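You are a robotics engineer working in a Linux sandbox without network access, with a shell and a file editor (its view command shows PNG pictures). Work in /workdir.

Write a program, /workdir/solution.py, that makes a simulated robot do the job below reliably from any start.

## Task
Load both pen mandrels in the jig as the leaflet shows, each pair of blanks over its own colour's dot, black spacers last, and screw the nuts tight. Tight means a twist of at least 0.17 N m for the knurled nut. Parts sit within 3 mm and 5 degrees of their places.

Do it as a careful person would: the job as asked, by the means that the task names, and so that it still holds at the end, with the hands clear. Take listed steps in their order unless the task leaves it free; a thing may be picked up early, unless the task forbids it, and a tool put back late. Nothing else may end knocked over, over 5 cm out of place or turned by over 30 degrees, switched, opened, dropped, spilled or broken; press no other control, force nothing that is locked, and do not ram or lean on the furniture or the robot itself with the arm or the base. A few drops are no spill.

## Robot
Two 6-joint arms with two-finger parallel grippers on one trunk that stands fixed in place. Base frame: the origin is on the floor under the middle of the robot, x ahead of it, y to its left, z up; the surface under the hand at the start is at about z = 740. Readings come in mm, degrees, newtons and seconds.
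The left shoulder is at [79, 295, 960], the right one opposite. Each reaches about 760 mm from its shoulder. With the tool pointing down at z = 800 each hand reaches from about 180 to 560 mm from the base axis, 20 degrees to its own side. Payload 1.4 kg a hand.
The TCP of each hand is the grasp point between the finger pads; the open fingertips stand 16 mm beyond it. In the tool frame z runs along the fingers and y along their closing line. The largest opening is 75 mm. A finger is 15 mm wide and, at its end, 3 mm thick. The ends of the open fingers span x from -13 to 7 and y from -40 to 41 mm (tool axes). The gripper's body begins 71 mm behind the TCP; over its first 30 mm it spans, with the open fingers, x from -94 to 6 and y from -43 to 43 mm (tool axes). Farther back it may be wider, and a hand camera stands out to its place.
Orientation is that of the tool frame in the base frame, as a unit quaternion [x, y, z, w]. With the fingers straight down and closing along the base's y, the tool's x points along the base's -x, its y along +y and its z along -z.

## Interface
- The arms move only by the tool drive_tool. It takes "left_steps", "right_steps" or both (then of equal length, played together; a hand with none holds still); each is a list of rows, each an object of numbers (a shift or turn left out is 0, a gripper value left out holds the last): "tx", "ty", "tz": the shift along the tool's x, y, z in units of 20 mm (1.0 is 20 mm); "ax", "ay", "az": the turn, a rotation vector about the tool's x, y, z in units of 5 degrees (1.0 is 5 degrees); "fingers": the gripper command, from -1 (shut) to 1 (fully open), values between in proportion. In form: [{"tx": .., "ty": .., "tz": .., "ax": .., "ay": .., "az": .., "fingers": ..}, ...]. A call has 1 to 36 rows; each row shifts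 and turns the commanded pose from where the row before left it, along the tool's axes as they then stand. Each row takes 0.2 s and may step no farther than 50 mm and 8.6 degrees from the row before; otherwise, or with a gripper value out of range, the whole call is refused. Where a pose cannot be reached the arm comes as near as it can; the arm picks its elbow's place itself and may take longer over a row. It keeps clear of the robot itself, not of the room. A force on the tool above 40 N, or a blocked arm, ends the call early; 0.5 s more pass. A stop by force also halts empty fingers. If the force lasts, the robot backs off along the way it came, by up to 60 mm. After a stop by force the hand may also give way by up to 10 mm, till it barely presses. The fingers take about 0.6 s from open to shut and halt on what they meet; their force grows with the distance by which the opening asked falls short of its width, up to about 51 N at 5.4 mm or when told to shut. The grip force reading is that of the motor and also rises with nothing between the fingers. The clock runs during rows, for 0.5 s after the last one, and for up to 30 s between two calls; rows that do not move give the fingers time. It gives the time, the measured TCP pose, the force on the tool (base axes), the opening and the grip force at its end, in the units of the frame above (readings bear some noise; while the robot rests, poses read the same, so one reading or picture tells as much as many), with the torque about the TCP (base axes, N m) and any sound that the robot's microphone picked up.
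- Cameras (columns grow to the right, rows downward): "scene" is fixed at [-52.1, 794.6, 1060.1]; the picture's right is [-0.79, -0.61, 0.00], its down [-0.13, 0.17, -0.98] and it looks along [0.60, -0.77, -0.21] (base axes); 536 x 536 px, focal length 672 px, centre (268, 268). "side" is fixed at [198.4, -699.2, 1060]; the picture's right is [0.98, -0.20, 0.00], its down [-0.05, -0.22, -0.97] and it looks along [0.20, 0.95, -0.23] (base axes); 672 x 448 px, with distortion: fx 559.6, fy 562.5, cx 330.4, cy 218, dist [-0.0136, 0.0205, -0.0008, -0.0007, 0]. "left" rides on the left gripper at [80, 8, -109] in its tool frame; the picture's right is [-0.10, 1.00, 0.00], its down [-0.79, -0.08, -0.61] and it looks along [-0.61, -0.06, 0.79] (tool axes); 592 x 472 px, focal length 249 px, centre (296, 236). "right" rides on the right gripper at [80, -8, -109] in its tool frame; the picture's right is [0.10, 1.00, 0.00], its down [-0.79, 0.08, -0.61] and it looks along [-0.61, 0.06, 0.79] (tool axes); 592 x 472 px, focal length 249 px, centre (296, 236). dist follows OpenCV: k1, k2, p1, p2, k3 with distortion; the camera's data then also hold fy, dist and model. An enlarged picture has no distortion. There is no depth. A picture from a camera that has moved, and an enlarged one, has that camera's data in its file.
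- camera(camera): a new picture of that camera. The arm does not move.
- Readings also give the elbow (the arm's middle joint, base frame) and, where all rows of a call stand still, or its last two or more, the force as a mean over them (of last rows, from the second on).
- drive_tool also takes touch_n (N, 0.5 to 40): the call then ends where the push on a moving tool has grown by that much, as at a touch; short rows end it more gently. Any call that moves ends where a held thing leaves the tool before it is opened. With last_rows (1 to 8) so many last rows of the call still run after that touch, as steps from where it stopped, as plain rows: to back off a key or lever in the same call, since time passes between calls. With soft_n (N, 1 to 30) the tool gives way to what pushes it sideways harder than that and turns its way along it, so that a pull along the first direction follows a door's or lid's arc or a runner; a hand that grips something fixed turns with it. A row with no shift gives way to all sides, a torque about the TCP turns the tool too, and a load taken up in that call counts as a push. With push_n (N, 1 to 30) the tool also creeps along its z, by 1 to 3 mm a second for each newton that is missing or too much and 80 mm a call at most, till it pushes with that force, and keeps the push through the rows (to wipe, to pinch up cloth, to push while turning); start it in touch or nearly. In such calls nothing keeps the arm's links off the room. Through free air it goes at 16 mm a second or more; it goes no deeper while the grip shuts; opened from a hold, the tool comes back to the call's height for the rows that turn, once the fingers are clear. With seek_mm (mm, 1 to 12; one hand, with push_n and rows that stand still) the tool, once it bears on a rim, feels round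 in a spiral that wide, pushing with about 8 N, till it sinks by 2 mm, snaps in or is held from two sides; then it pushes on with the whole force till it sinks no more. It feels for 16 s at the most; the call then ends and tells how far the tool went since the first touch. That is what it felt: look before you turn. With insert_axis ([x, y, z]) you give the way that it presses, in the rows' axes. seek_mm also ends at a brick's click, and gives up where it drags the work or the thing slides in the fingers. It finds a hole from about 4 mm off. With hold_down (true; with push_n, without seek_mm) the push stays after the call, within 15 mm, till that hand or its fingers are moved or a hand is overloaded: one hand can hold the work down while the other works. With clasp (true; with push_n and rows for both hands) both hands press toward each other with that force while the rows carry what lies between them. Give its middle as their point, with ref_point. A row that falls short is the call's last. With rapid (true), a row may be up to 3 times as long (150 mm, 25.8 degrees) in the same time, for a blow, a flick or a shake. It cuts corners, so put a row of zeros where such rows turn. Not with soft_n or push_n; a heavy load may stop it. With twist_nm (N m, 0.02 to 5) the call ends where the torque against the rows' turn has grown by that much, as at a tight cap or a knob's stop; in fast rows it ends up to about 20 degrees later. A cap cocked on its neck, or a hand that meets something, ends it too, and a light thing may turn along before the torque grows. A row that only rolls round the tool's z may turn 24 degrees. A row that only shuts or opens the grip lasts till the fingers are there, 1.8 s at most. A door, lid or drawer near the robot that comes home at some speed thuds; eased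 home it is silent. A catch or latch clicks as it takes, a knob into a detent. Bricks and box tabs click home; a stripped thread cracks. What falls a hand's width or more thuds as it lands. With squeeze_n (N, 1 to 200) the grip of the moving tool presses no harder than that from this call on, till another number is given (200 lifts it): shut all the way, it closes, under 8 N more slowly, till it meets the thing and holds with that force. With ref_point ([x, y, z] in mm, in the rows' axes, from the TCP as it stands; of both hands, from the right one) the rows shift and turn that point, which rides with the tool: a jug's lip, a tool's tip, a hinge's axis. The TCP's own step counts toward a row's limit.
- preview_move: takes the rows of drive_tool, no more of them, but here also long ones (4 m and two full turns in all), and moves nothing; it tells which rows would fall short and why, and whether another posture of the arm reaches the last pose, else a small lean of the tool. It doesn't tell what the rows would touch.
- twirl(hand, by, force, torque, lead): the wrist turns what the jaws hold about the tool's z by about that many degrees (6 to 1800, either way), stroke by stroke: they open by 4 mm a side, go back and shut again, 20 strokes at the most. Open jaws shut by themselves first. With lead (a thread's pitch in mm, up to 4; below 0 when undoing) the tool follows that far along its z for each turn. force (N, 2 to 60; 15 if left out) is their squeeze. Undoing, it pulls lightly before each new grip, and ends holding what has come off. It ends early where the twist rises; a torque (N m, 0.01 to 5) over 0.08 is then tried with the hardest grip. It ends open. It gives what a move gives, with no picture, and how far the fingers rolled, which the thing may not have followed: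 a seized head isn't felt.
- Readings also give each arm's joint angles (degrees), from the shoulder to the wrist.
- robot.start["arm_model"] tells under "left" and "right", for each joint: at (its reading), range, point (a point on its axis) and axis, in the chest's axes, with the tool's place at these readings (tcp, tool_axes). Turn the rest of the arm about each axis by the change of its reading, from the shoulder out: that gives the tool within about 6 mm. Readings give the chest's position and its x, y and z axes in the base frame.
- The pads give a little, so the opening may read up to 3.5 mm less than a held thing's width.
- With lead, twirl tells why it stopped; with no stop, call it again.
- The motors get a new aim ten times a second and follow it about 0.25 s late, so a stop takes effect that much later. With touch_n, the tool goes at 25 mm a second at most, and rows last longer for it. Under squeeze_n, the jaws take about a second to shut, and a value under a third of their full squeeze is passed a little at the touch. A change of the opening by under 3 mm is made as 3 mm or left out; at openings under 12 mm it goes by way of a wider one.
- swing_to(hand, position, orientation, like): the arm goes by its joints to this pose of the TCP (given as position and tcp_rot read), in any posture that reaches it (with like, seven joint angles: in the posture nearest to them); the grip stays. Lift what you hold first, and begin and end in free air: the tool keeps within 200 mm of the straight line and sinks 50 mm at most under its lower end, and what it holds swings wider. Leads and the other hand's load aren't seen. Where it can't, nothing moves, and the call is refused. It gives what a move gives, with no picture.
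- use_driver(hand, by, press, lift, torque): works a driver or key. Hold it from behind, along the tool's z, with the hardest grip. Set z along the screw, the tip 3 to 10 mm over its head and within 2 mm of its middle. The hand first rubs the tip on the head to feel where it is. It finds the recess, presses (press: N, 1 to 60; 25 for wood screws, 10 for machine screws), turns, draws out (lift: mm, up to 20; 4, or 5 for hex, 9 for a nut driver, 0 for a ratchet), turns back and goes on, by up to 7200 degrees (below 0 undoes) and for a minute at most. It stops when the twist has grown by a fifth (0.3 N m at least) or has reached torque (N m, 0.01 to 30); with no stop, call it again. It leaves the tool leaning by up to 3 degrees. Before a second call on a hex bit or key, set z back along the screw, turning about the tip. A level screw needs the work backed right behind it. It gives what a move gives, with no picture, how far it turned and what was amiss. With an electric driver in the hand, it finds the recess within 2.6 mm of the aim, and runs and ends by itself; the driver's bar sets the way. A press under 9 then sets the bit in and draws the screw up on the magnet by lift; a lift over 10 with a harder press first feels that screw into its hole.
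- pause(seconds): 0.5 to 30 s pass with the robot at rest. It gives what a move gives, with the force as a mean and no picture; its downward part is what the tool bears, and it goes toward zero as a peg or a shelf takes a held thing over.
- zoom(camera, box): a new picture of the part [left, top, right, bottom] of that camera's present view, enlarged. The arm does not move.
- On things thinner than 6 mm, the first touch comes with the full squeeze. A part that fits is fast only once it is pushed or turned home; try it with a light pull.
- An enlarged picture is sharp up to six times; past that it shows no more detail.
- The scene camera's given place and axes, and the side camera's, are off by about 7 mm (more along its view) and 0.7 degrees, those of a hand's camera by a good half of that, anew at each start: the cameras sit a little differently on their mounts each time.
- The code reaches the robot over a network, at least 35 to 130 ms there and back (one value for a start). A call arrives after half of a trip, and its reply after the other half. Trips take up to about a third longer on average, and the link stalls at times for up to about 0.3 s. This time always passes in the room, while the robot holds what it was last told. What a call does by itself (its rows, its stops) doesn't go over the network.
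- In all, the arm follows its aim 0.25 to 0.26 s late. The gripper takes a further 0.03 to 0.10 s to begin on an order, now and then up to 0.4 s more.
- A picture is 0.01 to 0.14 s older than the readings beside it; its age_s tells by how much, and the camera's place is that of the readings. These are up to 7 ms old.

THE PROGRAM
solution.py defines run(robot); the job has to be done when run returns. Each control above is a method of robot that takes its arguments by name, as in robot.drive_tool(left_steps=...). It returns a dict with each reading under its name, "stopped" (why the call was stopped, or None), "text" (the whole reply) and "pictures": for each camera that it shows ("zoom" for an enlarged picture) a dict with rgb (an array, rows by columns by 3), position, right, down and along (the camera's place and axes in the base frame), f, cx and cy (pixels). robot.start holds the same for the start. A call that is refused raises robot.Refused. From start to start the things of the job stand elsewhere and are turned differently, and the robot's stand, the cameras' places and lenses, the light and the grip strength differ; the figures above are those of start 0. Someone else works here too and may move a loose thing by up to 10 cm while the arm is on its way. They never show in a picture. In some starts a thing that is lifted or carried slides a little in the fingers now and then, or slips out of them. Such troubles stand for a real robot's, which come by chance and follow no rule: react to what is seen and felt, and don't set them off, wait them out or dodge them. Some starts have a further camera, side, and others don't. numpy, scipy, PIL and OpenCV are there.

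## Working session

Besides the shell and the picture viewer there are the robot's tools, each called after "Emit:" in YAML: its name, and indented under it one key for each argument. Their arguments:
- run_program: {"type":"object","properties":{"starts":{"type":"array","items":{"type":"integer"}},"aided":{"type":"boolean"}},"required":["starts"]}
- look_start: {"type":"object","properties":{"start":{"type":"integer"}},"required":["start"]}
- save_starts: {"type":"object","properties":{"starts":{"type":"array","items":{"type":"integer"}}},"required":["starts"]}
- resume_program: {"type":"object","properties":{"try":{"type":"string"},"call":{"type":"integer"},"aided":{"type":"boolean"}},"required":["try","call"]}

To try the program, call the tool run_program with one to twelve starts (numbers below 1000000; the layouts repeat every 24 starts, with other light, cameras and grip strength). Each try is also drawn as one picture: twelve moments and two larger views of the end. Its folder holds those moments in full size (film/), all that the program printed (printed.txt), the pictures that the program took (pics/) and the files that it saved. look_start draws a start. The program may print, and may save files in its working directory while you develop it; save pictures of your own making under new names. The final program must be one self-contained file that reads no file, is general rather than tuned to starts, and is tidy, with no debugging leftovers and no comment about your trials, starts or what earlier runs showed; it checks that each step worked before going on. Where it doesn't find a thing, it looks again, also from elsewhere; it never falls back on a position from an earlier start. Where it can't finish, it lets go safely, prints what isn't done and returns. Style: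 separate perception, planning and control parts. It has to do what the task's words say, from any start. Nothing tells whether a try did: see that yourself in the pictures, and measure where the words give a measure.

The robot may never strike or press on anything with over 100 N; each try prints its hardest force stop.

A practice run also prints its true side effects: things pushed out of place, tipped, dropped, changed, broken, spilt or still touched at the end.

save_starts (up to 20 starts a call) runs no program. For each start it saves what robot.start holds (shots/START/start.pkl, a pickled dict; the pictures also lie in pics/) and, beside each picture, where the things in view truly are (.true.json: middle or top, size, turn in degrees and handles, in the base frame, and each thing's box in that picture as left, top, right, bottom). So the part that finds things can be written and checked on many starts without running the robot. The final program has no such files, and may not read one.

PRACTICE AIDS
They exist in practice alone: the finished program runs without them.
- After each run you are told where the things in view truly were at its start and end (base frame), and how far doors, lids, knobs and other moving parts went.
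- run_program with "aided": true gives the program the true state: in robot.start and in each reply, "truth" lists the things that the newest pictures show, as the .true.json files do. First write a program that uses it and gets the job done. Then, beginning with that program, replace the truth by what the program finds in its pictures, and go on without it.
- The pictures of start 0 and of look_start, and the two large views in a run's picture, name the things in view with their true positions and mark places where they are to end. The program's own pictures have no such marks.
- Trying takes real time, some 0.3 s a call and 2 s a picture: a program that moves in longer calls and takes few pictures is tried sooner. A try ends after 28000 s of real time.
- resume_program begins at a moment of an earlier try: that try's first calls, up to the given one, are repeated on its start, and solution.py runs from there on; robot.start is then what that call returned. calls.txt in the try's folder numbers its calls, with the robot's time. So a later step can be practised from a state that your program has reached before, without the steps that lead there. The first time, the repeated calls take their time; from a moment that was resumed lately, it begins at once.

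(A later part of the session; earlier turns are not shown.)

Emit:
run_program:
  starts: [69,70,71,72,73,74,75,76,77,78,79,80]

```text
start 69: the program ran to its end; ended at 3703 s after 2539 calls; force stops 0; side effects: none; picture: runs/046_start69/film.png
truly, at the start (base frame, mm): pen mandrel middle [436.0, 300.0, 871.0], turned -90.0 degrees; steel bushing middle [432.0, -157.0, 745.0], turned -42.0 degrees; purple pen blank middle [570.0, 11.0, 765.0], turned -150.0 degrees; brass bushing middle [360.0, -122.0, 746.0], turned 166.0 degrees; purple pen blank middle [571.0, 63.0, 765.0], turned -169.0 degrees; steel bushing middle [389.0, 236.0, 745.0], turned 164.0 degrees; black spacer middle [368.0, -50.0, 748.0], turned -149.0 degrees; pen mandrel middle [504.0, 300.0, 871.0], turned -90.0 degrees; steel bushing middle [488.0, -83.0, 745.0], turned 105.0 degrees; yellow pen blank middle [531.0, 71.0, 765.0], turned -141.0 degrees; brass bushing middle [331.0, 114.0, 746.0], turned -61.0 degrees; yellow pen blank middle [300.0, 33.0, 765.0], turned -54.0 degrees; steel bushing middle [545.0, -36.0, 745.0], turned 13.0 degrees; black spacer middle [272.0, -45.0, 748.0], turned -60.0 degrees; knurled nut middle [328.0, -165.0, 745.0], turned -24.0 degrees; knurled nut middle [223.0, -229.0, 745.0], turned 111.0 degrees
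truly, at the end (base frame, mm): pen mandrel middle [440.0, -5.0, 871.0], turned -154.0 degrees; steel bushing middle [440.0, -5.0, 829.0], turned -28.0 degrees; purple pen blank middle [440.0, 105.0, 860.0], turned -4.0 degrees; brass bushing middle [440.0, 105.0, 891.0], turned 169.0 degrees; purple pen blank middle [440.0, 105.0, 922.0], turned -97.0 degrees; steel bushing middle [440.0, 105.0, 829.0], turned 124.0 degrees; black spacer middle [440.0, -5.0, 966.0], turned -148.0 degrees; pen mandrel middle [440.0, 105.0, 870.0], turned -94.0 degrees; steel bushing middle [440.0, -5.0, 952.0], turned 101.0 degrees; yellow pen blank middle [440.0, -5.0, 922.0], turned 86.0 degrees; brass bushing middle [440.0, -5.0, 891.0], turned -68.0 degrees; yellow pen blank middle [440.0, -5.0, 860.0], turned -3.0 degrees; steel bushing middle [440.0, 105.0, 952.0], turned 6.0 degrees; black spacer middle [440.0, 105.0, 966.0], turned -55.0 degrees; knurled nut middle [440.0, 105.0, 979.0], turned 53.0 degrees; knurled nut middle [440.0, -5.0, 979.0], turned 67.0 degrees
Both mandrels are loaded and their nuts are tight.
calls 2539 setbacks 4 t 3703 real 1906 [8, 8] [True, True]

start 70: the program ran to its end; ended at 809 s after 432 calls; force stops 0; side effects: none; picture: runs/046_start70/film.png
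truly, at the start (base frame, mm): pen mandrel middle [436.0, 300.0, 871.0], turned -90.0 degrees; steel bushing middle [384.0, 160.0, 745.0], turned 86.0 degrees; purple pen blank middle [353.0, 199.0, 765.0], turned 104.0 degrees; brass bushing middle [322.0, -175.0, 746.0], turned -165.0 degrees; purple pen blank middle [344.0, -17.0, 765.0], turned -174.0 degrees; steel bushing middle [348.0, 113.0, 745.0], turned 66.0 degrees; black spacer middle [240.0, -229.0, 748.0], turned 13.0 degrees; pen mandrel middle [504.0, 300.0, 871.0], turned -90.0 degrees; steel bushing middle [429.0, 192.0, 745.0], turned 16.0 degrees; yellow pen blank middle [566.0, 41.0, 765.0], turned 124.0 degrees; brass bushing middle [381.0, -114.0, 746.0], turned -46.0 degrees; yellow pen blank middle [289.0, 247.0, 765.0], turned 23.0 degrees; steel bushing middle [255.0, -68.0, 745.0], turned 49.0 degrees; black spacer middle [527.0, 91.0, 748.0], turned -124.0 degrees; knurled nut middle [325.0, -85.0, 745.0], turned 171.0 degrees; knurled nut middle [442.0, -93.0, 745.0], turned 154.0 degrees
truly, at the end (base frame, mm): pen mandrel middle [440.0, -5.0, 871.0], turned -152.0 degrees; steel bushing middle [384.0, 160.0, 745.0], turned 86.0 degrees; purple pen blank middle [353.0, 199.0, 765.0], turned 104.0 degrees; brass bushing middle [322.0, -175.0, 746.0], turned -165.0 degrees; purple pen blank middle [77.0, -154.0, 71.0], turned -15.0 degrees; steel bushing middle [440.0, 105.0, 829.0], turned 83.0 degrees; black spacer middle [240.0, -229.0, 748.0], turned 13.0 degrees; pen mandrel middle [440.0, 105.0, 871.0], turned -90.0 degrees; steel bushing middle [429.0, 192.0, 745.0], turned 16.0 degrees; yellow pen blank middle [269.0, 23.0, 765.0], turned 90.0 degrees; brass bushing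 middle [381.0, -114.0, 746.0], turned -46.0 degrees; yellow pen blank middle [289.0, 247.0, 765.0], turned 23.0 degrees; steel bushing middle [440.0, -5.0, 829.0], turned 76.0 degrees; black spacer middle [527.0, 91.0, 748.0], turned -124.0 degrees; knurled nut middle [325.0, -85.0, 745.0], turned 171.0 degrees; knurled nut middle [442.0, -93.0, 745.0], turned 154.0 degrees
The job is not done: a thing is not found again (purple).
calls 432 setbacks 2 t 809 real 573 [2, 2] [False, False]

start 71: the program ran to its end; ended at 961 s after 601 calls; force stops 0; side effects: none; picture: runs/046_start71/film.png
truly, at the start (base frame, mm): pen mandrel middle [536.0, 300.0, 871.0], turned -90.0 degrees; steel bushing middle [663.0, -193.0, 745.0], turned -109.0 degrees; purple pen blank middle [561.0, 207.0, 765.0], turned 54.0 degrees; brass bushing middle [389.0, 72.0, 746.0], turned 102.0 degrees; purple pen blank middle [689.0, 116.0, 765.0], turned 57.0 degrees; steel bushing middle [637.0, 99.0, 745.0], turned -63.0 degrees; black spacer middle [464.0, -76.0, 748.0], turned -164.0 degrees; pen mandrel middle [604.0, 300.0, 871.0], turned -90.0 degrees; steel bushing middle [370.0, -109.0, 745.0], turned -176.0 degrees; yellow pen blank middle [445.0, 243.0, 765.0], turned 129.0 degrees; brass bushing middle [423.0, 103.0, 746.0], turned -171.0 degrees; yellow pen blank middle [730.0, 327.0, 765.0], turned 57.0 degrees; steel bushing middle [515.0, -114.0, 745.0], turned -80.0 degrees; black spacer middle [611.0, -63.0, 748.0], turned 12.0 degrees; knurled nut middle [546.0, -232.0, 745.0], turned 117.0 degrees; knurled nut middle [349.0, -19.0, 745.0], turned -94.0 degrees
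truly, at the end (base frame, mm): pen mandrel middle [540.0, 105.0, 871.0], turned -92.0 degrees; steel bushing middle [663.0, -193.0, 745.0], turned -109.0 degrees; purple pen blank middle [540.0, 105.0, 860.0], turned 90.0 degrees; brass bushing middle [540.0, 105.0, 891.0], turned 151.0 degrees; purple pen blank middle [540.0, 105.0, 922.0], turned 90.0 degrees; steel bushing middle [540.0, 105.0, 829.0], turned -39.0 degrees; black spacer middle [464.0, -76.0, 748.0], turned -164.0 degrees; pen mandrel middle [540.0, -5.0, 871.0], turned -149.0 degrees; steel bushing middle [540.0, -5.0, 829.0], turned -156.0 degrees; yellow pen blank middle [540.0, -5.0, 860.0], turned -180.0 degrees; brass bushing middle [540.0, -5.0, 891.0], turned -176.0 degrees; yellow pen blank middle [730.0, 327.0, 765.0], turned 57.0 degrees; steel bushing middle [515.0, -114.0, 745.0], turned -80.0 degrees; black spacer middle [611.0, -63.0, 748.0], turned 12.0 degrees; knurled nut middle [546.0, -232.0, 745.0], turned 117.0 degrees; knurled nut middle [349.0, -19.0, 745.0], turned -94.0 degrees
The job is not done: no hand can get at the next part.
calls 601 setbacks 2 t 961 real 532 [5, 4] [False, False]

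start 72: the program ran to its end; ended at 1814 s after 997 calls; force stops 0; side effects: none; picture: runs/046_start72/film.png
truly, at the start (base frame, mm): pen mandrel middle [486.0, 350.0, 871.0], turned -90.0 degrees; steel bushing middle [390.0, 17.0, 745.0], turned -148.0 degrees; purple pen blank middle [404.0, 116.0, 765.0], turned -113.0 degrees; brass bushing middle [403.0, -38.0, 746.0], turned -87.0 degrees; purple pen blank middle [300.0, 341.0, 765.0], turned -142.0 degrees; steel bushing middle [318.0, -14.0, 745.0], turned 45.0 degrees; black spacer middle [289.0, -52.0, 748.0], turned -99.0 degrees; pen mandrel middle [554.0, 350.0, 871.0], turned -90.0 degrees; steel bushing middle [366.0, -24.0, 745.0], turned 74.0 degrees; yellow pen blank middle [395.0, 262.0, 765.0], turned 150.0 degrees; brass bushing middle [395.0, 177.0, 746.0], turned -77.0 degrees; yellow pen blank middle [338.0, 39.0, 765.0], turned -7.0 degrees; steel bushing middle [334.0, 80.0, 745.0], turned -108.0 degrees; black spacer middle [454.0, -39.0, 748.0], turned -95.0 degrees; knurled nut middle [298.0, -175.0, 745.0], turned 119.0 degrees; knurled nut middle [407.0, -80.0, 745.0], turned -141.0 degrees
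truly, at the end (base frame, mm): pen mandrel middle [490.0, 45.0, 870.0], turned -154.0 degrees; steel bushing middle [490.0, 155.0, 952.0], turned -141.0 degrees; purple pen blank middle [490.0, 155.0, 860.0], turned -99.0 degrees; brass bushing middle [490.0, 155.0, 891.0], turned -45.0 degrees; purple pen blank middle [490.0, 155.0, 922.0], turned -96.0 degrees; steel bushing middle [490.0, 45.0, 952.0], turned 60.0 degrees; black spacer middle [490.0, 45.0, 966.0], turned -75.0 degrees; pen mandrel middle [490.0, 155.0, 870.0], turned -93.0 degrees; steel bushing middle [490.0, 45.0, 829.0], turned 64.0 degrees; yellow pen blank middle [490.0, 45.0, 860.0], turned 84.0 degrees; brass bushing middle [490.0, 45.0, 891.0], turned -92.0 degrees; yellow pen blank middle [490.0, 45.0, 922.0], turned 83.0 degrees; steel bushing middle [490.0, 155.0, 829.0], turned -76.0 degrees; black spacer middle [490.0, 155.0, 966.0], turned -105.0 degrees; knurled nut middle [490.0, 45.0, 979.0], turned 141.0 degrees; knurled nut middle [490.0, 155.0, 979.0], turned -106.0 degrees
Both mandrels are loaded and their nuts are tight.
calls 997 setbacks 0 t 1814 real 1080 [8, 8] [True, True]

start 73: the program ran to its end; ended at 2246 s after 1125 calls; force stops 0; side effects: none; picture: runs/046_start73/film.png
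truly, at the start (base frame, mm): pen mandrel middle [486.0, 250.0, 871.0], turned -90.0 degrees; steel bushing middle [405.0, -113.0, 745.0], turned -97.0 degrees; purple pen blank middle [593.0, 15.0, 765.0], turned -11.0 degrees; brass bushing middle [404.0, -44.0, 746.0], turned -16.0 degrees; purple pen blank middle [385.0, 220.0, 765.0], turned -44.0 degrees; steel bushing middle [393.0, 95.0, 745.0], turned 90.0 degrees; black spacer middle [444.0, -259.0, 748.0], turned 51.0 degrees; pen mandrel middle [554.0, 250.0, 871.0], turned -90.0 degrees; steel bushing middle [303.0, -62.0, 745.0], turned -12.0 degrees; yellow pen blank middle [443.0, -153.0, 765.0], turned 100.0 degrees; brass bushing middle [344.0, -154.0, 746.0], turned -154.0 degrees; yellow pen blank middle [405.0, 56.0, 765.0], turned -41.0 degrees; steel bushing middle [578.0, -23.0, 745.0], turned -145.0 degrees; black spacer middle [386.0, -186.0, 748.0], turned 126.0 degrees; knurled nut middle [435.0, -208.0, 745.0], turned -114.0 degrees; knurled nut middle [281.0, -286.0, 745.0], turned 158.0 degrees
truly, at the end (base frame, mm): pen mandrel middle [490.0, 55.0, 871.0], turned -93.0 degrees; steel bushing middle [490.0, 55.0, 829.0], turned -96.0 degrees; purple pen blank middle [490.0, 55.0, 922.0], turned 84.0 degrees; brass bushing middle [490.0, -55.0, 891.0], turned -29.0 degrees; purple pen blank middle [490.0, 55.0, 860.0], turned -5.0 degrees; steel bushing middle [490.0, 55.0, 952.0], turned 71.0 degrees; black spacer middle [490.0, 55.0, 966.0], turned 70.0 degrees; pen mandrel middle [490.0, -55.0, 871.0], turned -154.0 degrees; steel bushing middle [490.0, -55.0, 829.0], turned -36.0 degrees; yellow pen blank middle [490.0, -55.0, 860.0], turned 85.0 degrees; brass bushing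 middle [490.0, 55.0, 891.0], turned -130.0 degrees; yellow pen blank middle [490.0, -55.0, 922.0], turned -97.0 degrees; steel bushing middle [490.0, -55.0, 952.0], turned 156.0 degrees; black spacer middle [490.0, -55.0, 966.0], turned 123.0 degrees; knurled nut middle [490.0, -55.0, 979.0], turned -86.0 degrees; knurled nut middle [490.0, 55.0, 979.0], turned -165.0 degrees
Both mandrels are loaded and their nuts are tight.
calls 1125 setbacks 2 t 2246 real 1158 [8, 8] [True, True]

start 74: the program ran to its end; ended at 2349 s after 1307 calls; force stops 0; side effects: none; picture: runs/046_start74/film.png
truly, at the start (base frame, mm): pen mandrel middle [436.0, 250.0, 871.0], turned -90.0 degrees; steel bushing middle [307.0, -233.0, 745.0], turned -101.0 degrees; purple pen blank middle [306.0, 3.0, 765.0], turned -99.0 degrees; brass bushing middle [552.0, 95.0, 746.0], turned -155.0 degrees; purple pen blank middle [369.0, 164.0, 765.0], turned -127.0 degrees; steel bushing middle [313.0, 54.0, 745.0], turned 170.0 degrees; black spacer middle [245.0, -204.0, 748.0], turned 44.0 degrees; pen mandrel middle [504.0, 250.0, 871.0], turned -90.0 degrees; steel bushing middle [597.0, -10.0, 745.0], turned 73.0 degrees; yellow pen blank middle [236.0, 222.0, 765.0], turned 7.0 degrees; brass bushing middle [429.0, -140.0, 746.0], turned -136.0 degrees; yellow pen blank middle [295.0, 164.0, 765.0], turned 106.0 degrees; steel bushing middle [523.0, -44.0, 745.0], turned 120.0 degrees; black spacer middle [351.0, -213.0, 748.0], turned 166.0 degrees; knurled nut middle [308.0, -171.0, 745.0], turned -172.0 degrees; knurled nut middle [559.0, -227.0, 745.0], turned -99.0 degrees
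truly, at the end (base frame, mm): pen mandrel middle [440.0, -55.0, 871.0], turned -154.0 degrees; steel bushing middle [440.0, -55.0, 829.0], turned -74.0 degrees; purple pen blank middle [440.0, 55.0, 922.0], turned -6.0 degrees; brass bushing middle [440.0, -55.0, 891.0], turned 156.0 degrees; purple pen blank middle [440.0, 55.0, 860.0], turned -95.0 degrees; steel bushing middle [440.0, 55.0, 829.0], turned 169.0 degrees; black spacer middle [440.0, -55.0, 966.0], turned 70.0 degrees; pen mandrel middle [440.0, 55.0, 871.0], turned -153.0 degrees; steel bushing middle [440.0, 55.0, 952.0], turned 55.0 degrees; yellow pen blank middle [440.0, -55.0, 860.0], turned -98.0 degrees; brass bushing middle [440.0, 55.0, 891.0], turned -126.0 degrees; yellow pen blank middle [440.0, -55.0, 922.0], turned -9.0 degrees; steel bushing middle [440.0, -55.0, 952.0], turned 40.0 degrees; black spacer middle [440.0, 55.0, 966.0], turned 154.0 degrees; knurled nut middle [440.0, 55.0, 979.0], turned -118.0 degrees; knurled nut middle [440.0, -55.0, 979.0], turned -75.0 degrees
Both mandrels are loaded and their nuts are tight.
calls 1307 setbacks 0 t 2349 real 1259 [8, 8] [True, True]

start 75: the program ran to its end; ended at 2279 s after 1298 calls; force stops 0; side effects: none; picture: runs/046_start75/film.png
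truly, at the start (base frame, mm): pen mandrel middle [486.0, 200.0, 871.0], turned -90.0 degrees; steel bushing middle [608.0, -274.0, 745.0], turned 39.0 degrees; purple pen blank middle [623.0, 215.0, 765.0], turned -19.0 degrees; brass bushing middle [594.0, 17.0, 746.0], turned -144.0 degrees; purple pen blank middle [522.0, 104.0, 765.0], turned -113.0 degrees; steel bushing middle [398.0, -51.0, 745.0], turned 32.0 degrees; black spacer middle [369.0, -306.0, 748.0], turned -65.0 degrees; pen mandrel middle [554.0, 200.0, 871.0], turned -90.0 degrees; steel bushing middle [634.0, 51.0, 745.0], turned -38.0 degrees; yellow pen blank middle [390.0, -99.0, 765.0], turned 171.0 degrees; brass bushing middle [276.0, -91.0, 746.0], turned -77.0 degrees; yellow pen blank middle [316.0, 188.0, 765.0], turned 6.0 degrees; steel bushing middle [441.0, -264.0, 745.0], turned 129.0 degrees; black spacer middle [569.0, -230.0, 748.0], turned 178.0 degrees; knurled nut middle [306.0, -233.0, 745.0], turned 23.0 degrees; knurled nut middle [422.0, -214.0, 745.0], turned 133.0 degrees
truly, at the end (base frame, mm): pen mandrel middle [490.0, 5.0, 871.0], turned -88.0 degrees; steel bushing middle [490.0, -105.0, 952.0], turned 40.0 degrees; purple pen blank middle [490.0, 5.0, 922.0], turned -1.0 degrees; brass bushing middle [490.0, -105.0, 891.0], turned -179.0 degrees; purple pen blank middle [490.0, 5.0, 860.0], turned -91.0 degrees; steel bushing middle [490.0, 5.0, 829.0], turned 50.0 degrees; black spacer middle [490.0, 5.0, 965.0], turned -34.0 degrees; pen mandrel middle [490.0, -105.0, 871.0], turned -154.0 degrees; steel bushing middle [490.0, 5.0, 952.0], turned -99.0 degrees; yellow pen blank middle [490.0, -105.0, 860.0], turned 171.0 degrees; brass bushing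 middle [490.0, 5.0, 891.0], turned -50.0 degrees; yellow pen blank middle [490.0, -105.0, 922.0], turned -99.0 degrees; steel bushing middle [490.0, -105.0, 829.0], turned 132.0 degrees; black spacer middle [490.0, -105.0, 966.0], turned -173.0 degrees; knurled nut middle [490.0, 5.0, 979.0], turned 124.0 degrees; knurled nut middle [490.0, -105.0, 979.0], turned 134.0 degrees
The job is not done: a thing is not found again (nut).
calls 1298 setbacks 4 t 2279 real 1188 [7, 8] [False, True]

start 76: the program ran to its end; ended at 2252 s after 1200 calls; force stops 0; side effects: none; picture: runs/046_start76/film.png
truly, at the start (base frame, mm): pen mandrel middle [626.0, -202.0, 871.0], turned -135.0 degrees; steel bushing middle [580.0, -424.0, 745.0], turned -26.0 degrees; purple pen blank middle [337.0, -336.0, 765.0], turned -70.0 degrees; brass bushing middle [433.0, -528.0, 746.0], turned 165.0 degrees; purple pen blank middle [396.0, -169.0, 765.0], turned -123.0 degrees; steel bushing middle [306.0, -609.0, 745.0], turned -179.0 degrees; black spacer middle [242.0, -305.0, 748.0], turned -176.0 degrees; pen mandrel middle [675.0, -250.0, 871.0], turned -135.0 degrees; steel bushing middle [354.0, -463.0, 745.0], turned -74.0 degrees; yellow pen blank middle [395.0, -575.0, 765.0], turned 126.0 degrees; brass bushing middle [421.0, -265.0, 746.0], turned -164.0 degrees; yellow pen blank middle [423.0, -124.0, 765.0], turned 116.0 degrees; steel bushing middle [334.0, -491.0, 745.0], turned -65.0 degrees; black spacer middle [354.0, -292.0, 748.0], turned -80.0 degrees; knurled nut middle [301.0, -549.0, 745.0], turned -99.0 degrees; knurled nut middle [493.0, -462.0, 745.0], turned 28.0 degrees
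truly, at the end (base frame, mm): pen mandrel middle [491.0, -343.0, 871.0], turned -138.0 degrees; steel bushing middle [414.0, -420.0, 952.0], turned 136.0 degrees; purple pen blank middle [491.0, -343.0, 922.0], turned -47.0 degrees; brass bushing middle [413.0, -420.0, 891.0], turned 165.0 degrees; purple pen blank middle [491.0, -343.0, 860.0], turned 133.0 degrees; steel bushing middle [491.0, -343.0, 829.0], turned -137.0 degrees; black spacer middle [414.0, -420.0, 966.0], turned -143.0 degrees; pen mandrel middle [414.0, -421.0, 871.0], turned -139.0 degrees; steel bushing middle [491.0, -343.0, 952.0], turned -49.0 degrees; yellow pen blank middle [414.0, -421.0, 860.0], turned 131.0 degrees; brass bushing middle [491.0, -343.0, 891.0], turned -164.0 degrees; yellow pen blank middle [414.0, -420.0, 922.0], turned 39.0 degrees; steel bushing middle [413.0, -420.0, 829.0], turned -37.0 degrees; black spacer middle [491.0, -343.0, 966.0], turned -120.0 degrees; knurled nut middle [491.0, -343.0, 979.0], turned -53.0 degrees; knurled nut middle [414.0, -421.0, 979.0], turned -5.0 degrees
Both mandrels are loaded and their nuts are tight.
calls 1200 setbacks 2 t 2252 real 1297 [8, 8] [True, True]

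start 77: the program ran to its end; ended at 2046 s after 1102 calls; force stops 0; side effects: none; picture: runs/046_start77/film.png
truly, at the start (base frame, mm): pen mandrel middle [486.0, 200.0, 871.0], turned -90.0 degrees; steel bushing middle [592.0, -183.0, 745.0], turned -151.0 degrees; purple pen blank middle [324.0, -73.0, 765.0], turned 102.0 degrees; brass bushing middle [387.0, -93.0, 746.0], turned -80.0 degrees; purple pen blank middle [412.0, 134.0, 765.0], turned 61.0 degrees; steel bushing middle [573.0, 30.0, 745.0], turned 22.0 degrees; black spacer middle [336.0, -294.0, 748.0], turned 31.0 degrees; pen mandrel middle [554.0, 200.0, 871.0], turned -90.0 degrees; steel bushing middle [399.0, 22.0, 745.0], turned -27.0 degrees; yellow pen blank middle [325.0, 201.0, 765.0], turned 143.0 degrees; brass bushing middle [366.0, -39.0, 746.0], turned -163.0 degrees; yellow pen blank middle [547.0, 278.0, 765.0], turned 120.0 degrees; steel bushing middle [470.0, -206.0, 745.0], turned 174.0 degrees; black spacer middle [294.0, -115.0, 748.0], turned 64.0 degrees; knurled nut middle [427.0, -306.0, 745.0], turned -51.0 degrees; knurled nut middle [584.0, -109.0, 745.0], turned 103.0 degrees
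truly, at the end (base frame, mm): pen mandrel middle [490.0, 5.0, 870.0], turned -94.0 degrees; steel bushing middle [490.0, -105.0, 952.0], turned -159.0 degrees; purple pen blank middle [490.0, 5.0, 922.0], turned 180.0 degrees; brass bushing middle [490.0, -105.0, 891.0], turned -116.0 degrees; purple pen blank middle [490.0, 5.0, 860.0], turned 87.0 degrees; steel bushing middle [490.0, 5.0, 952.0], turned 18.0 degrees; black spacer middle [490.0, -105.0, 966.0], turned 80.0 degrees; pen mandrel middle [490.0, -105.0, 870.0], turned -154.0 degrees; steel bushing middle [490.0, 5.0, 829.0], turned -10.0 degrees; yellow pen blank middle [490.0, -105.0, 860.0], turned 85.0 degrees; brass bushing middle [490.0, 6.0, 891.0], turned -148.0 degrees; yellow pen blank middle [490.0, -105.0, 922.0], turned -96.0 degrees; steel bushing middle [490.0, -105.0, 829.0], turned -170.0 degrees; black spacer middle [490.0, 5.0, 966.0], turned 94.0 degrees; knurled nut middle [490.0, -105.0, 979.0], turned -19.0 degrees; knurled nut middle [490.0, 5.0, 979.0], turned 48.0 degrees
Both mandrels are loaded and their nuts are tight.
calls 1102 setbacks 0 t 2046 real 1146 [8, 8] [True, True]

start 78: the program ran to its end; ended at 2156 s after 1215 calls; force stops 0; side effects: none; picture: runs/046_start78/film.png
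truly, at the start (base frame, mm): pen mandrel middle [486.0, 200.0, 871.0], turned -90.0 degrees; steel bushing middle [524.0, 82.0, 745.0], turned 88.0 degrees; purple pen blank middle [477.0, 96.0, 765.0], turned 114.0 degrees; brass bushing middle [502.0, -295.0, 746.0], turned -108.0 degrees; purple pen blank middle [567.0, 129.0, 765.0], turned 46.0 degrees; steel bushing middle [618.0, -115.0, 745.0], turned 176.0 degrees; black spacer middle [363.0, -208.0, 748.0], turned 107.0 degrees; pen mandrel middle [554.0, 200.0, 871.0], turned -90.0 degrees; steel bushing middle [648.0, -230.0, 745.0], turned 158.0 degrees; yellow pen blank middle [297.0, -7.0, 765.0], turned -131.0 degrees; brass bushing middle [576.0, -169.0, 746.0], turned -72.0 degrees; yellow pen blank middle [423.0, 246.0, 765.0], turned -94.0 degrees; steel bushing middle [417.0, -174.0, 745.0], turned -51.0 degrees; black spacer middle [584.0, -41.0, 748.0], turned 139.0 degrees; knurled nut middle [362.0, -141.0, 745.0], turned 120.0 degrees; knurled nut middle [394.0, -55.0, 745.0], turned 96.0 degrees
truly, at the end (base frame, mm): pen mandrel middle [490.0, 5.0, 871.0], turned -94.0 degrees; steel bushing middle [490.0, 5.0, 952.0], turned 64.0 degrees; purple pen blank middle [490.0, 5.0, 860.0], turned 80.0 degrees; brass bushing middle [490.0, -105.0, 891.0], turned -96.0 degrees; purple pen blank middle [490.0, 5.0, 922.0], turned 82.0 degrees; steel bushing middle [490.0, 5.0, 829.0], turned 174.0 degrees; black spacer middle [490.0, 5.0, 966.0], turned 74.0 degrees; pen mandrel middle [490.0, -105.0, 871.0], turned -153.0 degrees; steel bushing middle [490.0, -105.0, 952.0], turned 167.0 degrees; yellow pen blank middle [490.0, -105.0, 860.0], turned 175.0 degrees; brass bushing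 middle [490.0, 5.0, 891.0], turned -79.0 degrees; yellow pen blank middle [490.0, -105.0, 922.0], turned -6.0 degrees; steel bushing middle [490.0, -105.0, 829.0], turned -51.0 degrees; black spacer middle [490.0, -105.0, 966.0], turned 90.0 degrees; knurled nut middle [490.0, -105.0, 979.0], turned 115.0 degrees; knurled nut middle [490.0, 5.0, 979.0], turned 88.0 degrees
Both mandrels are loaded and their nuts are tight.
calls 1215 setbacks 0 t 2156 real 1184 [8, 8] [True, True]

start 79: the program ran to its end; ended at 1899 s after 976 calls; force stops 0; side effects: none; picture: runs/046_start79/film.png
truly, at the start (base frame, mm): pen mandrel middle [436.0, 200.0, 871.0], turned -90.0 degrees; steel bushing middle [564.0, -232.0, 745.0], turned 40.0 degrees; purple pen blank middle [298.0, 67.0, 765.0], turned 80.0 degrees; brass bushing middle [528.0, 49.0, 746.0], turned 37.0 degrees; purple pen blank middle [341.0, -163.0, 765.0], turned -99.0 degrees; steel bushing middle [248.0, 154.0, 745.0], turned 144.0 degrees; black spacer middle [351.0, -307.0, 748.0], turned 100.0 degrees; pen mandrel middle [504.0, 200.0, 871.0], turned -90.0 degrees; steel bushing middle [299.0, -27.0, 745.0], turned -40.0 degrees; yellow pen blank middle [293.0, 114.0, 765.0], turned 123.0 degrees; brass bushing middle [304.0, -302.0, 746.0], turned -123.0 degrees; yellow pen blank middle [544.0, -20.0, 765.0], turned 178.0 degrees; steel bushing middle [286.0, -78.0, 745.0], turned -7.0 degrees; black spacer middle [352.0, -119.0, 748.0], turned 58.0 degrees; knurled nut middle [258.0, -118.0, 745.0], turned 78.0 degrees; knurled nut middle [523.0, -178.0, 745.0], turned 153.0 degrees
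truly, at the end (base frame, mm): pen mandrel middle [440.0, -105.0, 871.0], turned -154.0 degrees; steel bushing middle [440.0, -105.0, 829.0], turned 50.0 degrees; purple pen blank middle [440.0, 5.0, 860.0], turned -3.0 degrees; brass bushing middle [440.0, -105.0, 891.0], turned 81.0 degrees; purple pen blank middle [440.0, 5.0, 922.0], turned 173.0 degrees; steel bushing middle [440.0, -105.0, 952.0], turned 89.0 degrees; black spacer middle [440.0, -105.0, 966.0], turned 91.0 degrees; pen mandrel middle [440.0, 5.0, 871.0], turned -154.0 degrees; steel bushing middle [440.0, 5.0, 952.0], turned -30.0 degrees; yellow pen blank middle [440.0, -105.0, 860.0], turned -7.0 degrees; brass bushing middle [440.0, 5.0, 891.0], turned -149.0 degrees; yellow pen blank middle [440.0, -105.0, 922.0], turned 82.0 degrees; steel bushing middle [440.0, 5.0, 829.0], turned 10.0 degrees; black spacer middle [440.0, 5.0, 966.0], turned 59.0 degrees; knurled nut middle [440.0, 5.0, 979.0], turned 125.0 degrees; knurled nut middle [440.0, -105.0, 979.0], turned 178.0 degrees
Both mandrels are loaded and their nuts are tight.
calls 976 setbacks 1 t 1899 real 1079 [8, 8] [True, True]

start 80: the program ran to its end; ended at 2130 s after 1091 calls; force stops 0; side effects: none; picture: runs/046_start80/film.png
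truly, at the start (base frame, mm): pen mandrel middle [486.0, 300.0, 871.0], turned -90.0 degrees; steel bushing middle [415.0, -154.0, 745.0], turned 14.0 degrees; purple pen blank middle [299.0, 263.0, 765.0], turned 109.0 degrees; brass bushing middle [389.0, -201.0, 746.0], turned 128.0 degrees; purple pen blank middle [367.0, 84.0, 765.0], turned -121.0 degrees; steel bushing middle [574.0, 25.0, 745.0], turned 9.0 degrees; black spacer middle [296.0, -88.0, 748.0], turned 74.0 degrees; pen mandrel middle [554.0, 300.0, 871.0], turned -90.0 degrees; steel bushing middle [311.0, 155.0, 745.0], turned -104.0 degrees; yellow pen blank middle [508.0, 229.0, 765.0], turned 141.0 degrees; brass bushing middle [271.0, 113.0, 746.0], turned 21.0 degrees; yellow pen blank middle [456.0, 208.0, 765.0], turned 169.0 degrees; steel bushing middle [429.0, -66.0, 745.0], turned 129.0 degrees; black spacer middle [568.0, 125.0, 748.0], turned 112.0 degrees; knurled nut middle [498.0, -192.0, 745.0], turned -93.0 degrees; knurled nut middle [453.0, -125.0, 745.0], turned 83.0 degrees
truly, at the end (base frame, mm): pen mandrel middle [490.0, 105.0, 870.0], turned -94.0 degrees; steel bushing middle [490.0, -5.0, 829.0], turned 23.0 degrees; purple pen blank middle [490.0, 105.0, 922.0], turned 174.0 degrees; brass bushing middle [490.0, -5.0, 891.0], turned 138.0 degrees; purple pen blank middle [490.0, 105.0, 860.0], turned -96.0 degrees; steel bushing middle [490.0, 105.0, 829.0], turned 37.0 degrees; black spacer middle [490.0, 105.0, 966.0], turned 112.0 degrees; pen mandrel middle [490.0, -5.0, 871.0], turned -154.0 degrees; steel bushing middle [490.0, 105.0, 952.0], turned -74.0 degrees; yellow pen blank middle [490.0, -5.0, 860.0], turned 91.0 degrees; brass bushing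 middle [490.0, 105.0, 891.0], turned 66.0 degrees; yellow pen blank middle [490.0, -5.0, 922.0], turned 177.0 degrees; steel bushing middle [490.0, -5.0, 952.0], turned 117.0 degrees; black spacer middle [490.0, -5.0, 966.0], turned 127.0 degrees; knurled nut middle [490.0, -5.0, 979.0], turned -92.0 degrees; knurled nut middle [490.0, 105.0, 979.0], turned 118.0 degrees
Both mandrels are loaded and their nuts are tight.
calls 1091 setbacks 2 t 2130 real 1184 [8, 8] [True, True]
```

```bash
cd /workdir; for s in 70 71 75; do echo "=== $s"; grep -B4 -A3 -E 'Trying|^   !' runs/046_start$s/detail.txt | cut -c1-220; done
```

```text
=== 70
   seated 0.63 [ 0.82 -0.78  0.55] yaw 30
  > purple [343. -18.] l tilt 48 lean 0.0 askew 0.0 az 270.0 0.0 cost 5.9 purple call 266 see 69 t 440
   pick [-1.17 -0.75 -0.25]
   load [-0.2  0.3 -0.5] [ 0.1 -0.3  0. ] 0.93
   !1 deliver thread_part engage carry travel follow glide glide drive send call 283 see 72 gap [0.0, 75.0]
Setback: the left arm was stopped: stopped in row 16 (left hand): the held thing left the tool; the commanded pose is now the measured one.
   review 32 [('steel', array([439.,  -5., 829.]), False, 30, 0.64)] ['purple']
   !2 review review call 428 see 268 gap [12.0, 75.0]
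The job is not done: a thing is not found again (purple).
The purple side still lacks: blank, brass, blank, steel, spacer, nut.
The yellow side still lacks: blank, brass, blank, steel, spacer, nut.
=== 71
   lowered 154 of 156 [-1. -0. -4.]
   seated 0.95 [ 0.67 -2.73  1.76] yaw -5
  > brass [391.  70.] l tilt 45 lean 0.0 askew 0.0 az 320.0 340.0 cost 5.0 purple call 462 see 119 t 730
   pick [ 0.51 -0.54  1.93]
   !1 take take take close_on call 477 see 122 gap [0.0, 27.2]
Setback: the fingers did not close on the brass as they should.
   review 2 [('brass', array([328.,  30., 746.]), False, 0, 0.94)] []
  > brass [328.  30.] l tilt 45 lean 0.0 askew 0.0 az 300.0 340.0 cost 5.0 purple call 488 see 132 t 771
--
   engage -0.4 [ 1.21 -0.25 -8.9 ] [ 0.9 -0.6]
   apart 0.4
   lowered 92 of 94 [-0.9  0.6 -2. ]
   seated 0.96 [ 0.19 -0.92  0.83] yaw 0
   !2  call 596 see 163 gap [32.6, 30.1]
The job is not done: no hand can get at the next part.
The purple side still lacks: steel, spacer, nut.
The yellow side still lacks: blank, steel, spacer, nut.
=== 75
   load [-0.2  0.   0. ] [0.1 0.2 0.1] 0.95
   engage -3.0 [-1.57 -0.89 -0.06] [-1.2 -0.3  1.   0.4  0.   0.2]
   load [-0.  -0.   0.1] [-0.1 -0.2  0. ] 0.94
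   engage 1.5 [ 2.04  0.38 -4.2 ] [-0.9 -0.6  0.9  0.3]
Trying again: the purple does not go onto the rod.
   load [-0.1  0.   0. ] [-0. -0. -0.] 0.95
   engage -0.4 [  0.57   0.35 -10.02] [-0.6  0.5 -0.3  0.7 -0.1]
   apart 0.3
--
   seated 0.58 [ 0.44 -0.67  0.28] yaw 20
  > steel [639.  56.] l tilt 45 lean 0.0 askew 0.0 az 340.0 330.0 cost 6.8 purple call 676 see 186 t 1064
   pick [-1.95  0.49 -2.83]
   load [ 0.3 -0.4  0.6] [ 0. -0. -0.] 0.62
   !1 deliver thread_part engage carry travel follow glide glide drive send call 693 see 189 gap [0.0, 27.4]
Setback: the left arm was stopped: stopped in row 12 (left hand): the held thing left the tool; the commanded pose is now the measured one.
   review 2 [('steel', array([569.,  94., 746.]), True, 5, 0.74)] []
  > steel [569.  89.] l tilt 90 lean 0.0 askew -28 az 90.0 90.0 cost 9.1 [350.49 -45.48] call 714 see 207 t 1126
--
   stroke 16 -25 22.5 0.30 over spacer -0.9
  > nut [ 314. -230.] l tilt 45 lean 0.0 askew 0.0 az 300.0 0.0 cost 7.0 purple call 1050 see 321 t 1792
   pick [-0.22  3.45 -3.71]
   load [-0.  -0.6  0.9] [ 0. -0.  0.] 0.79
   !2 deliver start_nut engage carry travel follow glide glide drive send call 1072 see 324 gap [0.0, 45.5]
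Setback: the left arm was stopped: stopped in row 14 (left hand): the held thing left the tool; the commanded pose is now the measured one.
   review 3 [('nut', array([ 279., -229.,  746.]), False, 0, 0.78)] []
  > nut [ 279. -229.] l tilt 45 lean 0.0 askew 0.0 az 290.0 0.0 cost 6.7 purple call 1093 see 354 t 1862
--
   engage -0.4 [ -0.55  -0.93 -11.52] [0.3 0.  0. ]
   seated 0.68 [-0.46 -0.12 -6.3 ] yaw -20
   seated 0.61 [-0.   -0.27 -6.43] yaw -20
   seated 0.64 [ 0.1  -0.62 -6.34] yaw -20
   !3 deliver start_nut see_seated call 1138 see 365 gap [46.5, 45.5]
Setback: the nut is not seen on the rod.
   seated 0.63 [-0.09 -0.59 -6.34] yaw 0
   seated 0.59 [-0.21 -0.17 -6.56] yaw 0
   seated 0.58 [ 0.3  -0.56 -6.37] yaw 0
   review 32 [('nut', array([ 497., -100.,  979.]), False, 0, 0.67)] ['nut']
   !4 review review call 1294 see 507 gap [58.5, 45.5]
The job is not done: a thing is not found again (nut).
The purple side still lacks: nut.
calls 1298 setbacks 4 t 2279 real 1188 [7, 8] [False, True]
```

```bash
cd /workdir; for s in 69 73 76 79 80; do echo "=== $s"; grep -B2 -A2 -E 'Trying|^   !' runs/046_start$s/detail.txt | cut -c1-200; done; grep -c stroke runs/046_start69/detail.txt; grep -H "held thing left" runs/046_start*/readings.txt | grep -v TEXT | sed -E 's/readings.txt://; s/F\[.*stopped in row ([0-9]+) \((left|right) hand\): the held thing left the tool; the commanded pose is now the measured one/row \1/; s/.stopped in row.*//' | cut -c1-150
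```

```text
=== 69
   load [ 1.8 -0.3  0.6] [-0.2 -0.6  0.4] 0.79
   load [ 0.2  0.1 -0.1] [-0.1  0.3  3.1] 0.79
Trying again: the mandrel has slid through the fingers.
   !1 deliver raise_mandrel look_at_load find_held_mandrel call 90 see 8 gap [3.7, 75.0]
Setback: the mandrel has slid through the fingers.
   load [-13.7   2.3   6.5] [ 0.2  1.2 -8.7] 0.71
--
   load [ 0.2 -0.2 -0.1] [-0.1 -0.1  0. ] 0.77
   engage 1.5 [ 1.9  -1.62 -0.74] [-0.4  0.1  0.1  0.1  0.3 -0.1  0.2 -0.1  0.2]
Trying again: the spacer does not go onto the rod.
   load [ 0.2 -0.2 -0.1] [ 0. -0.  0.] 0.77
   engage -0.4 [-0.09  0.42 -0.82] [-0.  -0.3  0.   0.   0.3  0.1  0.1 -0.1 -0.2]
--
   load [ 0.1 -0.  -0. ] [-0.  -0.1 -0. ] 0.76
   engage 1.5 [ 3.21 -2.12 -0.44] [-0.2  0.  -0.1  0.1  0.1  0.  -0.1  0.1  0.1]
Trying again: the spacer does not go onto the rod.
   load [ 0. -0. -0.] [-0. -0.  0.] 0.74
   engage -0.4 [ 0.79 -0.46 -0.72] [ 0.3  0.  -0.2 -0.  -0.1  0.  -0.   0.  -0.2]
--
   load [-0.  0.  0.] [-0.  -0.1  0. ] 0.75
   engage 1.5 [ 0.9  -1.31 -0.37] [-0.4  0.2  0.1 -0.   0.1  0.1  0.1 -0.1  0.5]
Trying again: the spacer does not go onto the rod.
   load [ 0. -0. -0.] [ 0.1 -0.  -0.1] 0.76
   engage -0.4 [ 1.32 -0.18 -0.26] [ 0.1 -0.   0.1 -0.1  0.2  0.  -0.1 -0.1  0.4]
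--
   load [0.1 0.3 0.2] [-0.1 -0.1  0. ] 0.72
   engage 1.5 [ 1.78 -1.28 -0.58] [-0.3 -0.1  0.1  0.1  0.1  0.1  0.  -0.  -0. ]
   !2 deliver thread_part engage call 1740 see 438 gap [14.3, 27.0]
Setback: the spacer does not go onto the rod.
   load [ 0.1 -0.9 -0.4] [0. 0. 0.] 0.56
--
   load [ 0. -0.  0.] [-0.  -0.1 -0. ] 0.67
   engage 1.5 [ 1.02 -1.68 -2.72] [ 0.4 -0.1 -0.2 -0.1 -0.  -0.5  0.6 -0.  -0.3]
Trying again: the spacer does not go onto the rod.
   load [ 0.2 -0.1 -0.1] [ 0. -0. -0.] 0.71
   engage -0.4 [ 1.72 -0.55 -0.38] [-0.3 -0.1 -0.1  0.1  0.3  0.1 -0.2  0.  -0.2]
--
  > nut [ 330. -167.] l tilt 45 lean 0.0 askew 0.0 az 300.0 30.0 cost 5.0 purple call 2209 see 555 t 2879
   pick [-3.25  2.99 -5.01]
   !3 take take take call 2220 see 557 gap [37.2, 29.4]
Setback: the fingers do not get round the nut.
  > nut [ 224. -230.] l tilt 45 lean 0.0 askew 0.0 az 270.0 30.0 cost 5.2 purple call 2223 see 557 t 2907
   pick [-3.03  6.   -7.12]
   !4 take take take call 2230 see 559 gap [37.2, 29.4]
Setback: the fingers do not get round the nut.
  > nut [ 330. -168.] l tilt 45 lean 0.0 askew 0.0 az 270.0 30.0 cost 5.3 purple call 2233 see 559 t 2920
=== 73
   seated 0.63 [-0.13  0.69  0.37] yaw 10
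  > yellow [401.  54.] r tilt 48 lean 0.0 askew 0.0 az 0.0 0.0 cost 5.4 yellow call 278 see 72 t 495
   !1 take take take come_from_above look call 285 see 73 gap [26.8, 31.5]
Setback: the yellow is not seen where it should be.
   review 2 [('yellow', array([407.,  91., 750.]), True, 167, 0.96)] []
--
   pick [ 0.72 -0.42  1.62]
   load [-0.3  0.  -0.4] [-0.1 -0.1 -0. ] 0.73
   !2 deliver start_nut engage carry travel follow glide glide drive send call 769 see 243 gap [27.3, 0.0]
Setback: the right arm was stopped: stopped in row 27 (right hand): the held thing left the tool; the commanded pose is now the measured one.
   review 2 [('nut', array([ 543., -165.,  746.]), False, 0, 0.86)] []
=== 76
   pick [-0.2  -1.1  -0.17]
   load [-0.   0.4 -0.7] [ 0.  -0.  -0.1] 0.71
   !1 deliver thread_part engage carry travel follow glide glide drive send call 284 see 73 gap [75.1, 0.0]
Setback: the right arm was stopped: stopped in row 20 (right hand): the held thing left the tool; the commanded pose is now the measured one.
   review 12 [('steel', array([ 344., -333.,  746.]), True, 124, 0.73)] []
--
  > nut [ 479. -464.] r tilt 45 lean 0.0 askew 0.0 az 60.0 90.0 cost 5.6 yellow call 1033 see 665 t 1833
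   pick [ 0.27  0.11 -0.05]
   !2 take take take lift straight glide glide drive send call 1047 see 668 gap [75.1, 0.0]
Setback: the right arm was stopped: stopped in row 7 (right hand): the held thing left the tool; the commanded pose is now the measured one.
   review 2 [('nut', array([ 480., -465.,  746.]), False, 0, 0.84)] []
=== 79
  > mandrel [418. 210.] l tilt 57 lean 0.0 askew 0.0 az 330.0 330.0 cost 5.6 purple call 73 see 0 t 168
   !1 take take take come_from_the_side call 78 see 1 gap [30.6, 75.0]
Setback: the mandrel is turned.
  > mandrel [417. 210.] l tilt 62 lean 0.0 askew 0.0 az 300.0 300.0 cost 5.6 yellow call 81 see 1 t 194
=== 80
   stand [ 1.  -0.8  0.8]
  > steel [351. -40.] l tilt 45 lean 0.0 askew 0.0 az 290.0 340.0 cost 4.9 purple call 210 see 50 t 372
   !1 take take take come_from_above look call 214 see 51 gap [24.8, 75.2]
Setback: the steel is not seen where it should be.
   review 2 [('steel', array([358., -90., 746.]), False, 0, 0.82)] []
--
   pick [ 0.86 -0.29  1.7 ]
   load [-0.4  0.   0.4] [-0.  0.  0.] 0.65
   !2 deliver start_nut engage carry travel follow glide glide drive send call 920 see 280 gap [46.4, 0.0]
Setback: the right arm was stopped: stopped in row 18 (right hand): the held thing left the tool; the commanded pose is now the measured one.
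   review 2 [('nut', array([ 509., -147.,  746.]), False, 0, 0.85)] []
34
runs/046_start70/282 466.7 drive l n36  p[357.1  17.5 976.7] row 16 {'heard': 'thud, thud, thud', 
runs/046_start73/768 1359.8 drive r n36  p[ 470.3  -95.2 1063.1] row 27 {'heard': 'thud', 
runs/046_start75/692 1096.0 drive l n20  p[ 554.8   50.2 1048.9] row 12 {'heard': 'thud', 
runs/046_start75/1071 1832.1 drive l n30  p[ 405.6 -162.3  957.5] row 14 {'heard': 'thud', 
runs/046_start76/283 470.6 drive r n32  p[ 429.3 -309.8 1001.4] row 20 {'heard': 'thud', 
runs/046_start76/1046 1852.9 drive r n7  p[ 486.9 -476.5  797.5] row 7 {
runs/046_start80/919 1687.6 drive r n33  p[529.3 -87.9 951.9] row 18 {'heard': 'thud', 
```

```bash
cd /workdir; sed -n '274,286p' runs/046_start70/calls.txt | cut -c1-300; sed -n '/^274 /,/^286 /p' runs/046_start70/readings.txt | cut -c1-330; cat dev/x_nut.py; cat dev/x_inject.py
```

```text
274 452.9 s drive_tool
275 455.2 s drive_tool
276 455.3 s zoom
277 457.4 s drive_tool
278 459.2 s drive_tool
279 461.6 s drive_tool
280 461.6 s zoom
281 462.5 s swing_to
282 466.7 s drive_tool
283 467.5 s swing_to
284 467.5 s camera
285 468.9 s drive_tool
286 471.3 s drive_tool
274 452.9 drive l n4 {'rapid': True} p[344.4 -16.3 819.2] F[-0.  0. -1.] T[0.04 0.01 0.02] gap 31.3 g 0  
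275 455.2 drive l n9  p[347.5 -19.1 781.1] F[2. 0. 0.] T[ 0.02 -0.03 -0.03] gap 31.3 g 0  
277 457.4 drive l n7  p[346.  -17.5 777.2] F[0. 0. 0.] T[-0.01  0.02 -0.02] gap 31.3 g 0  
278 459.2 drive l n2 {'squeeze_n': 22} p[345.5 -17.3 776. ] F[1. 0. 2.] T[ 0.02  0.04 -0.02] gap 18.9 g 18  
279 461.6 drive l n9  p[349.6 -16.9 832.4] F[ 1.  0. -3.] T[-0.03 -0.09  0.02] gap 18.9 g 18  
281 462.5 swing l n0  p[349.5 -16.8 832.4] F[-0.  1. -2.] T[ 0.   -0.05 -0.01] gap 18.9 g 18  
282 466.7 drive l n36  p[357.1  17.5 976.7] F[-1. -1. -1.] T[ 0.   -0.02 -0.08] gap 0.0 g 5 stopped in row 16 (left hand): the held thing left the tool; the commanded pose is now the measured one {'heard': 'thud, thud, thud', 'stopped in row 16 (left hand)': 'the held thing left the tool; the commanded pose is now the measured o
283 467.5 swing l n0  p[356.8  16.8 976.3] F[ 0. -0. -0.] T[ 0.02 -0.01  0.  ] gap 0.0 g 5  
285 468.9 drive l n2  p[356.9  17.  976.3] F[-1. -0.  0.] T[-0.02 -0.02  0.03] gap 12.0 g 0  
286 471.3 drive l n9  p[ 358.3   20.8 1028.7] F[ 1. -1. -1.] T[ 0.   -0.05 -0.01] gap 12.0 g 0  
def tell(robot,what):
    r=robot.camera(camera='right'); print(what,[(t['centre'],t['yaw'],t['tilt']) for t in r['truth'] if 'nut' in t['name'] and t['centre'][2]>800],[(t['centre']) for t in r['truth'] if 'spacer' in t['name']], robot.last['right_position'],robot.last['right_wrist_force'])
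def run(robot):
    robot,J=resumed(robot,'041_start35/job.pkl'); W=J.world
    for a in J.arms:
        a.robot=robot; a.read(robot.start); a.aim=a.joints; a.command=a.chain.read_pose(a.joints); a.load=None
    arm=J.arms[1]; w=Worker(arm,W); stack=[s for s in W.stacks if s.colour=='yellow'][0]
    tell(robot,'start')
    nut=Body('nut',stack.bodies[0].point([0,0,223.5])); tool=WRENCH_GRIPS[1].tool(W.jig.yaw+90.)
    arm.open(NUT_GAP); arm.travel(arm.reach(shifted(nut.pose@tool,-STAND_OFF*forward(tool))))
    nut=w.look(nut,8,least=.3).body; arm.straight(nut.pose@tool); arm.settle(nut.pose@tool,1.5,2.,2.)
    arm.shut(22); tell(robot,'shut')
    arm.nod(-4); tell(robot,'up4'); arm.nod(-4); tell(robot,'up8'); arm.nod(-4); tell(robot,'up12')
    for k in range(7):
        arm.nod(2); tell(robot,'down%d'%(2*k+2))
    arm.open(NUT_GAP); tell(robot,'open')
# lets go of held things on purpose, to practise finding them again
KINDS={'mandrel':2,'steel':1,'yellow':1,'purple':0,'brass':1,'spacer':1,'nut':1}
INJ={'left':None,'rng':None}
_take3=Job.take
def take3(s,T):
    if INJ['rng'] is None: INJ['rng']=np.random.default_rng(int(abs(s.arms[0].robot.start['left_position'][0])*10)+SEED)
    INJ['left']=None; _take3(s,T)
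    if KINDS[T.body.kind]>0 and isinstance(T.goal,Stack):
        KINDS[T.body.kind]-=1; INJ['left']=int(INJ['rng'].integers(8,36) if T.body.kind=='mandrel' else INJ['rng'].integers(2,26))
Job.take=take3
_rec=Job.recover
def rec(s): INJ['left']=None; return _rec(s)
Job.recover=rec
_drive=Arm.drive
SEED=0
def drive(s,aims,**o):
    if INJ['left'] is None or s.load is None or o: return _drive(s,aims,**o)
    if len(aims)<=INJ['left']:
        INJ['left']-=len(aims); return _drive(s,aims,**o)
    k=max(INJ['left'],1); INJ['left']=None; _drive(s,aims[:k])
    topple=s.load.kind=='mandrel' and KINDS['mandrel']==0 and TOPPLE
    print('   INJECT',s.load.kind,s.pose[:3,3].round(),'call',s.robot.n,'topple' if topple else '')
    if topple:
        s.straight(pose_of(s.pose[:3,3]+60*UP,s.pose[:3,:3]@turned([0,INJ['rng'].choice([-12,12]),INJ['rng'].choice([-14,14])])))
        s.read(s.robot.drive_tool(**{s.side+'_steps':[{'fingers':.5},{},{},{}]}))
    else: s.read(s.robot.drive_tool(**{s.side+'_steps':[{'fingers':2*(s.gap+7)/75-1}]}))
    s.read(s.robot.drive_tool(**{s.side+'_steps':[{'fingers':-1.}]}))
    if s.gap<2: raise Stopped('the held thing left (on purpose)')
    if len(aims)>k: _drive(s,aims[k:])
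Arm.drive=drive
TOPPLE=True
```

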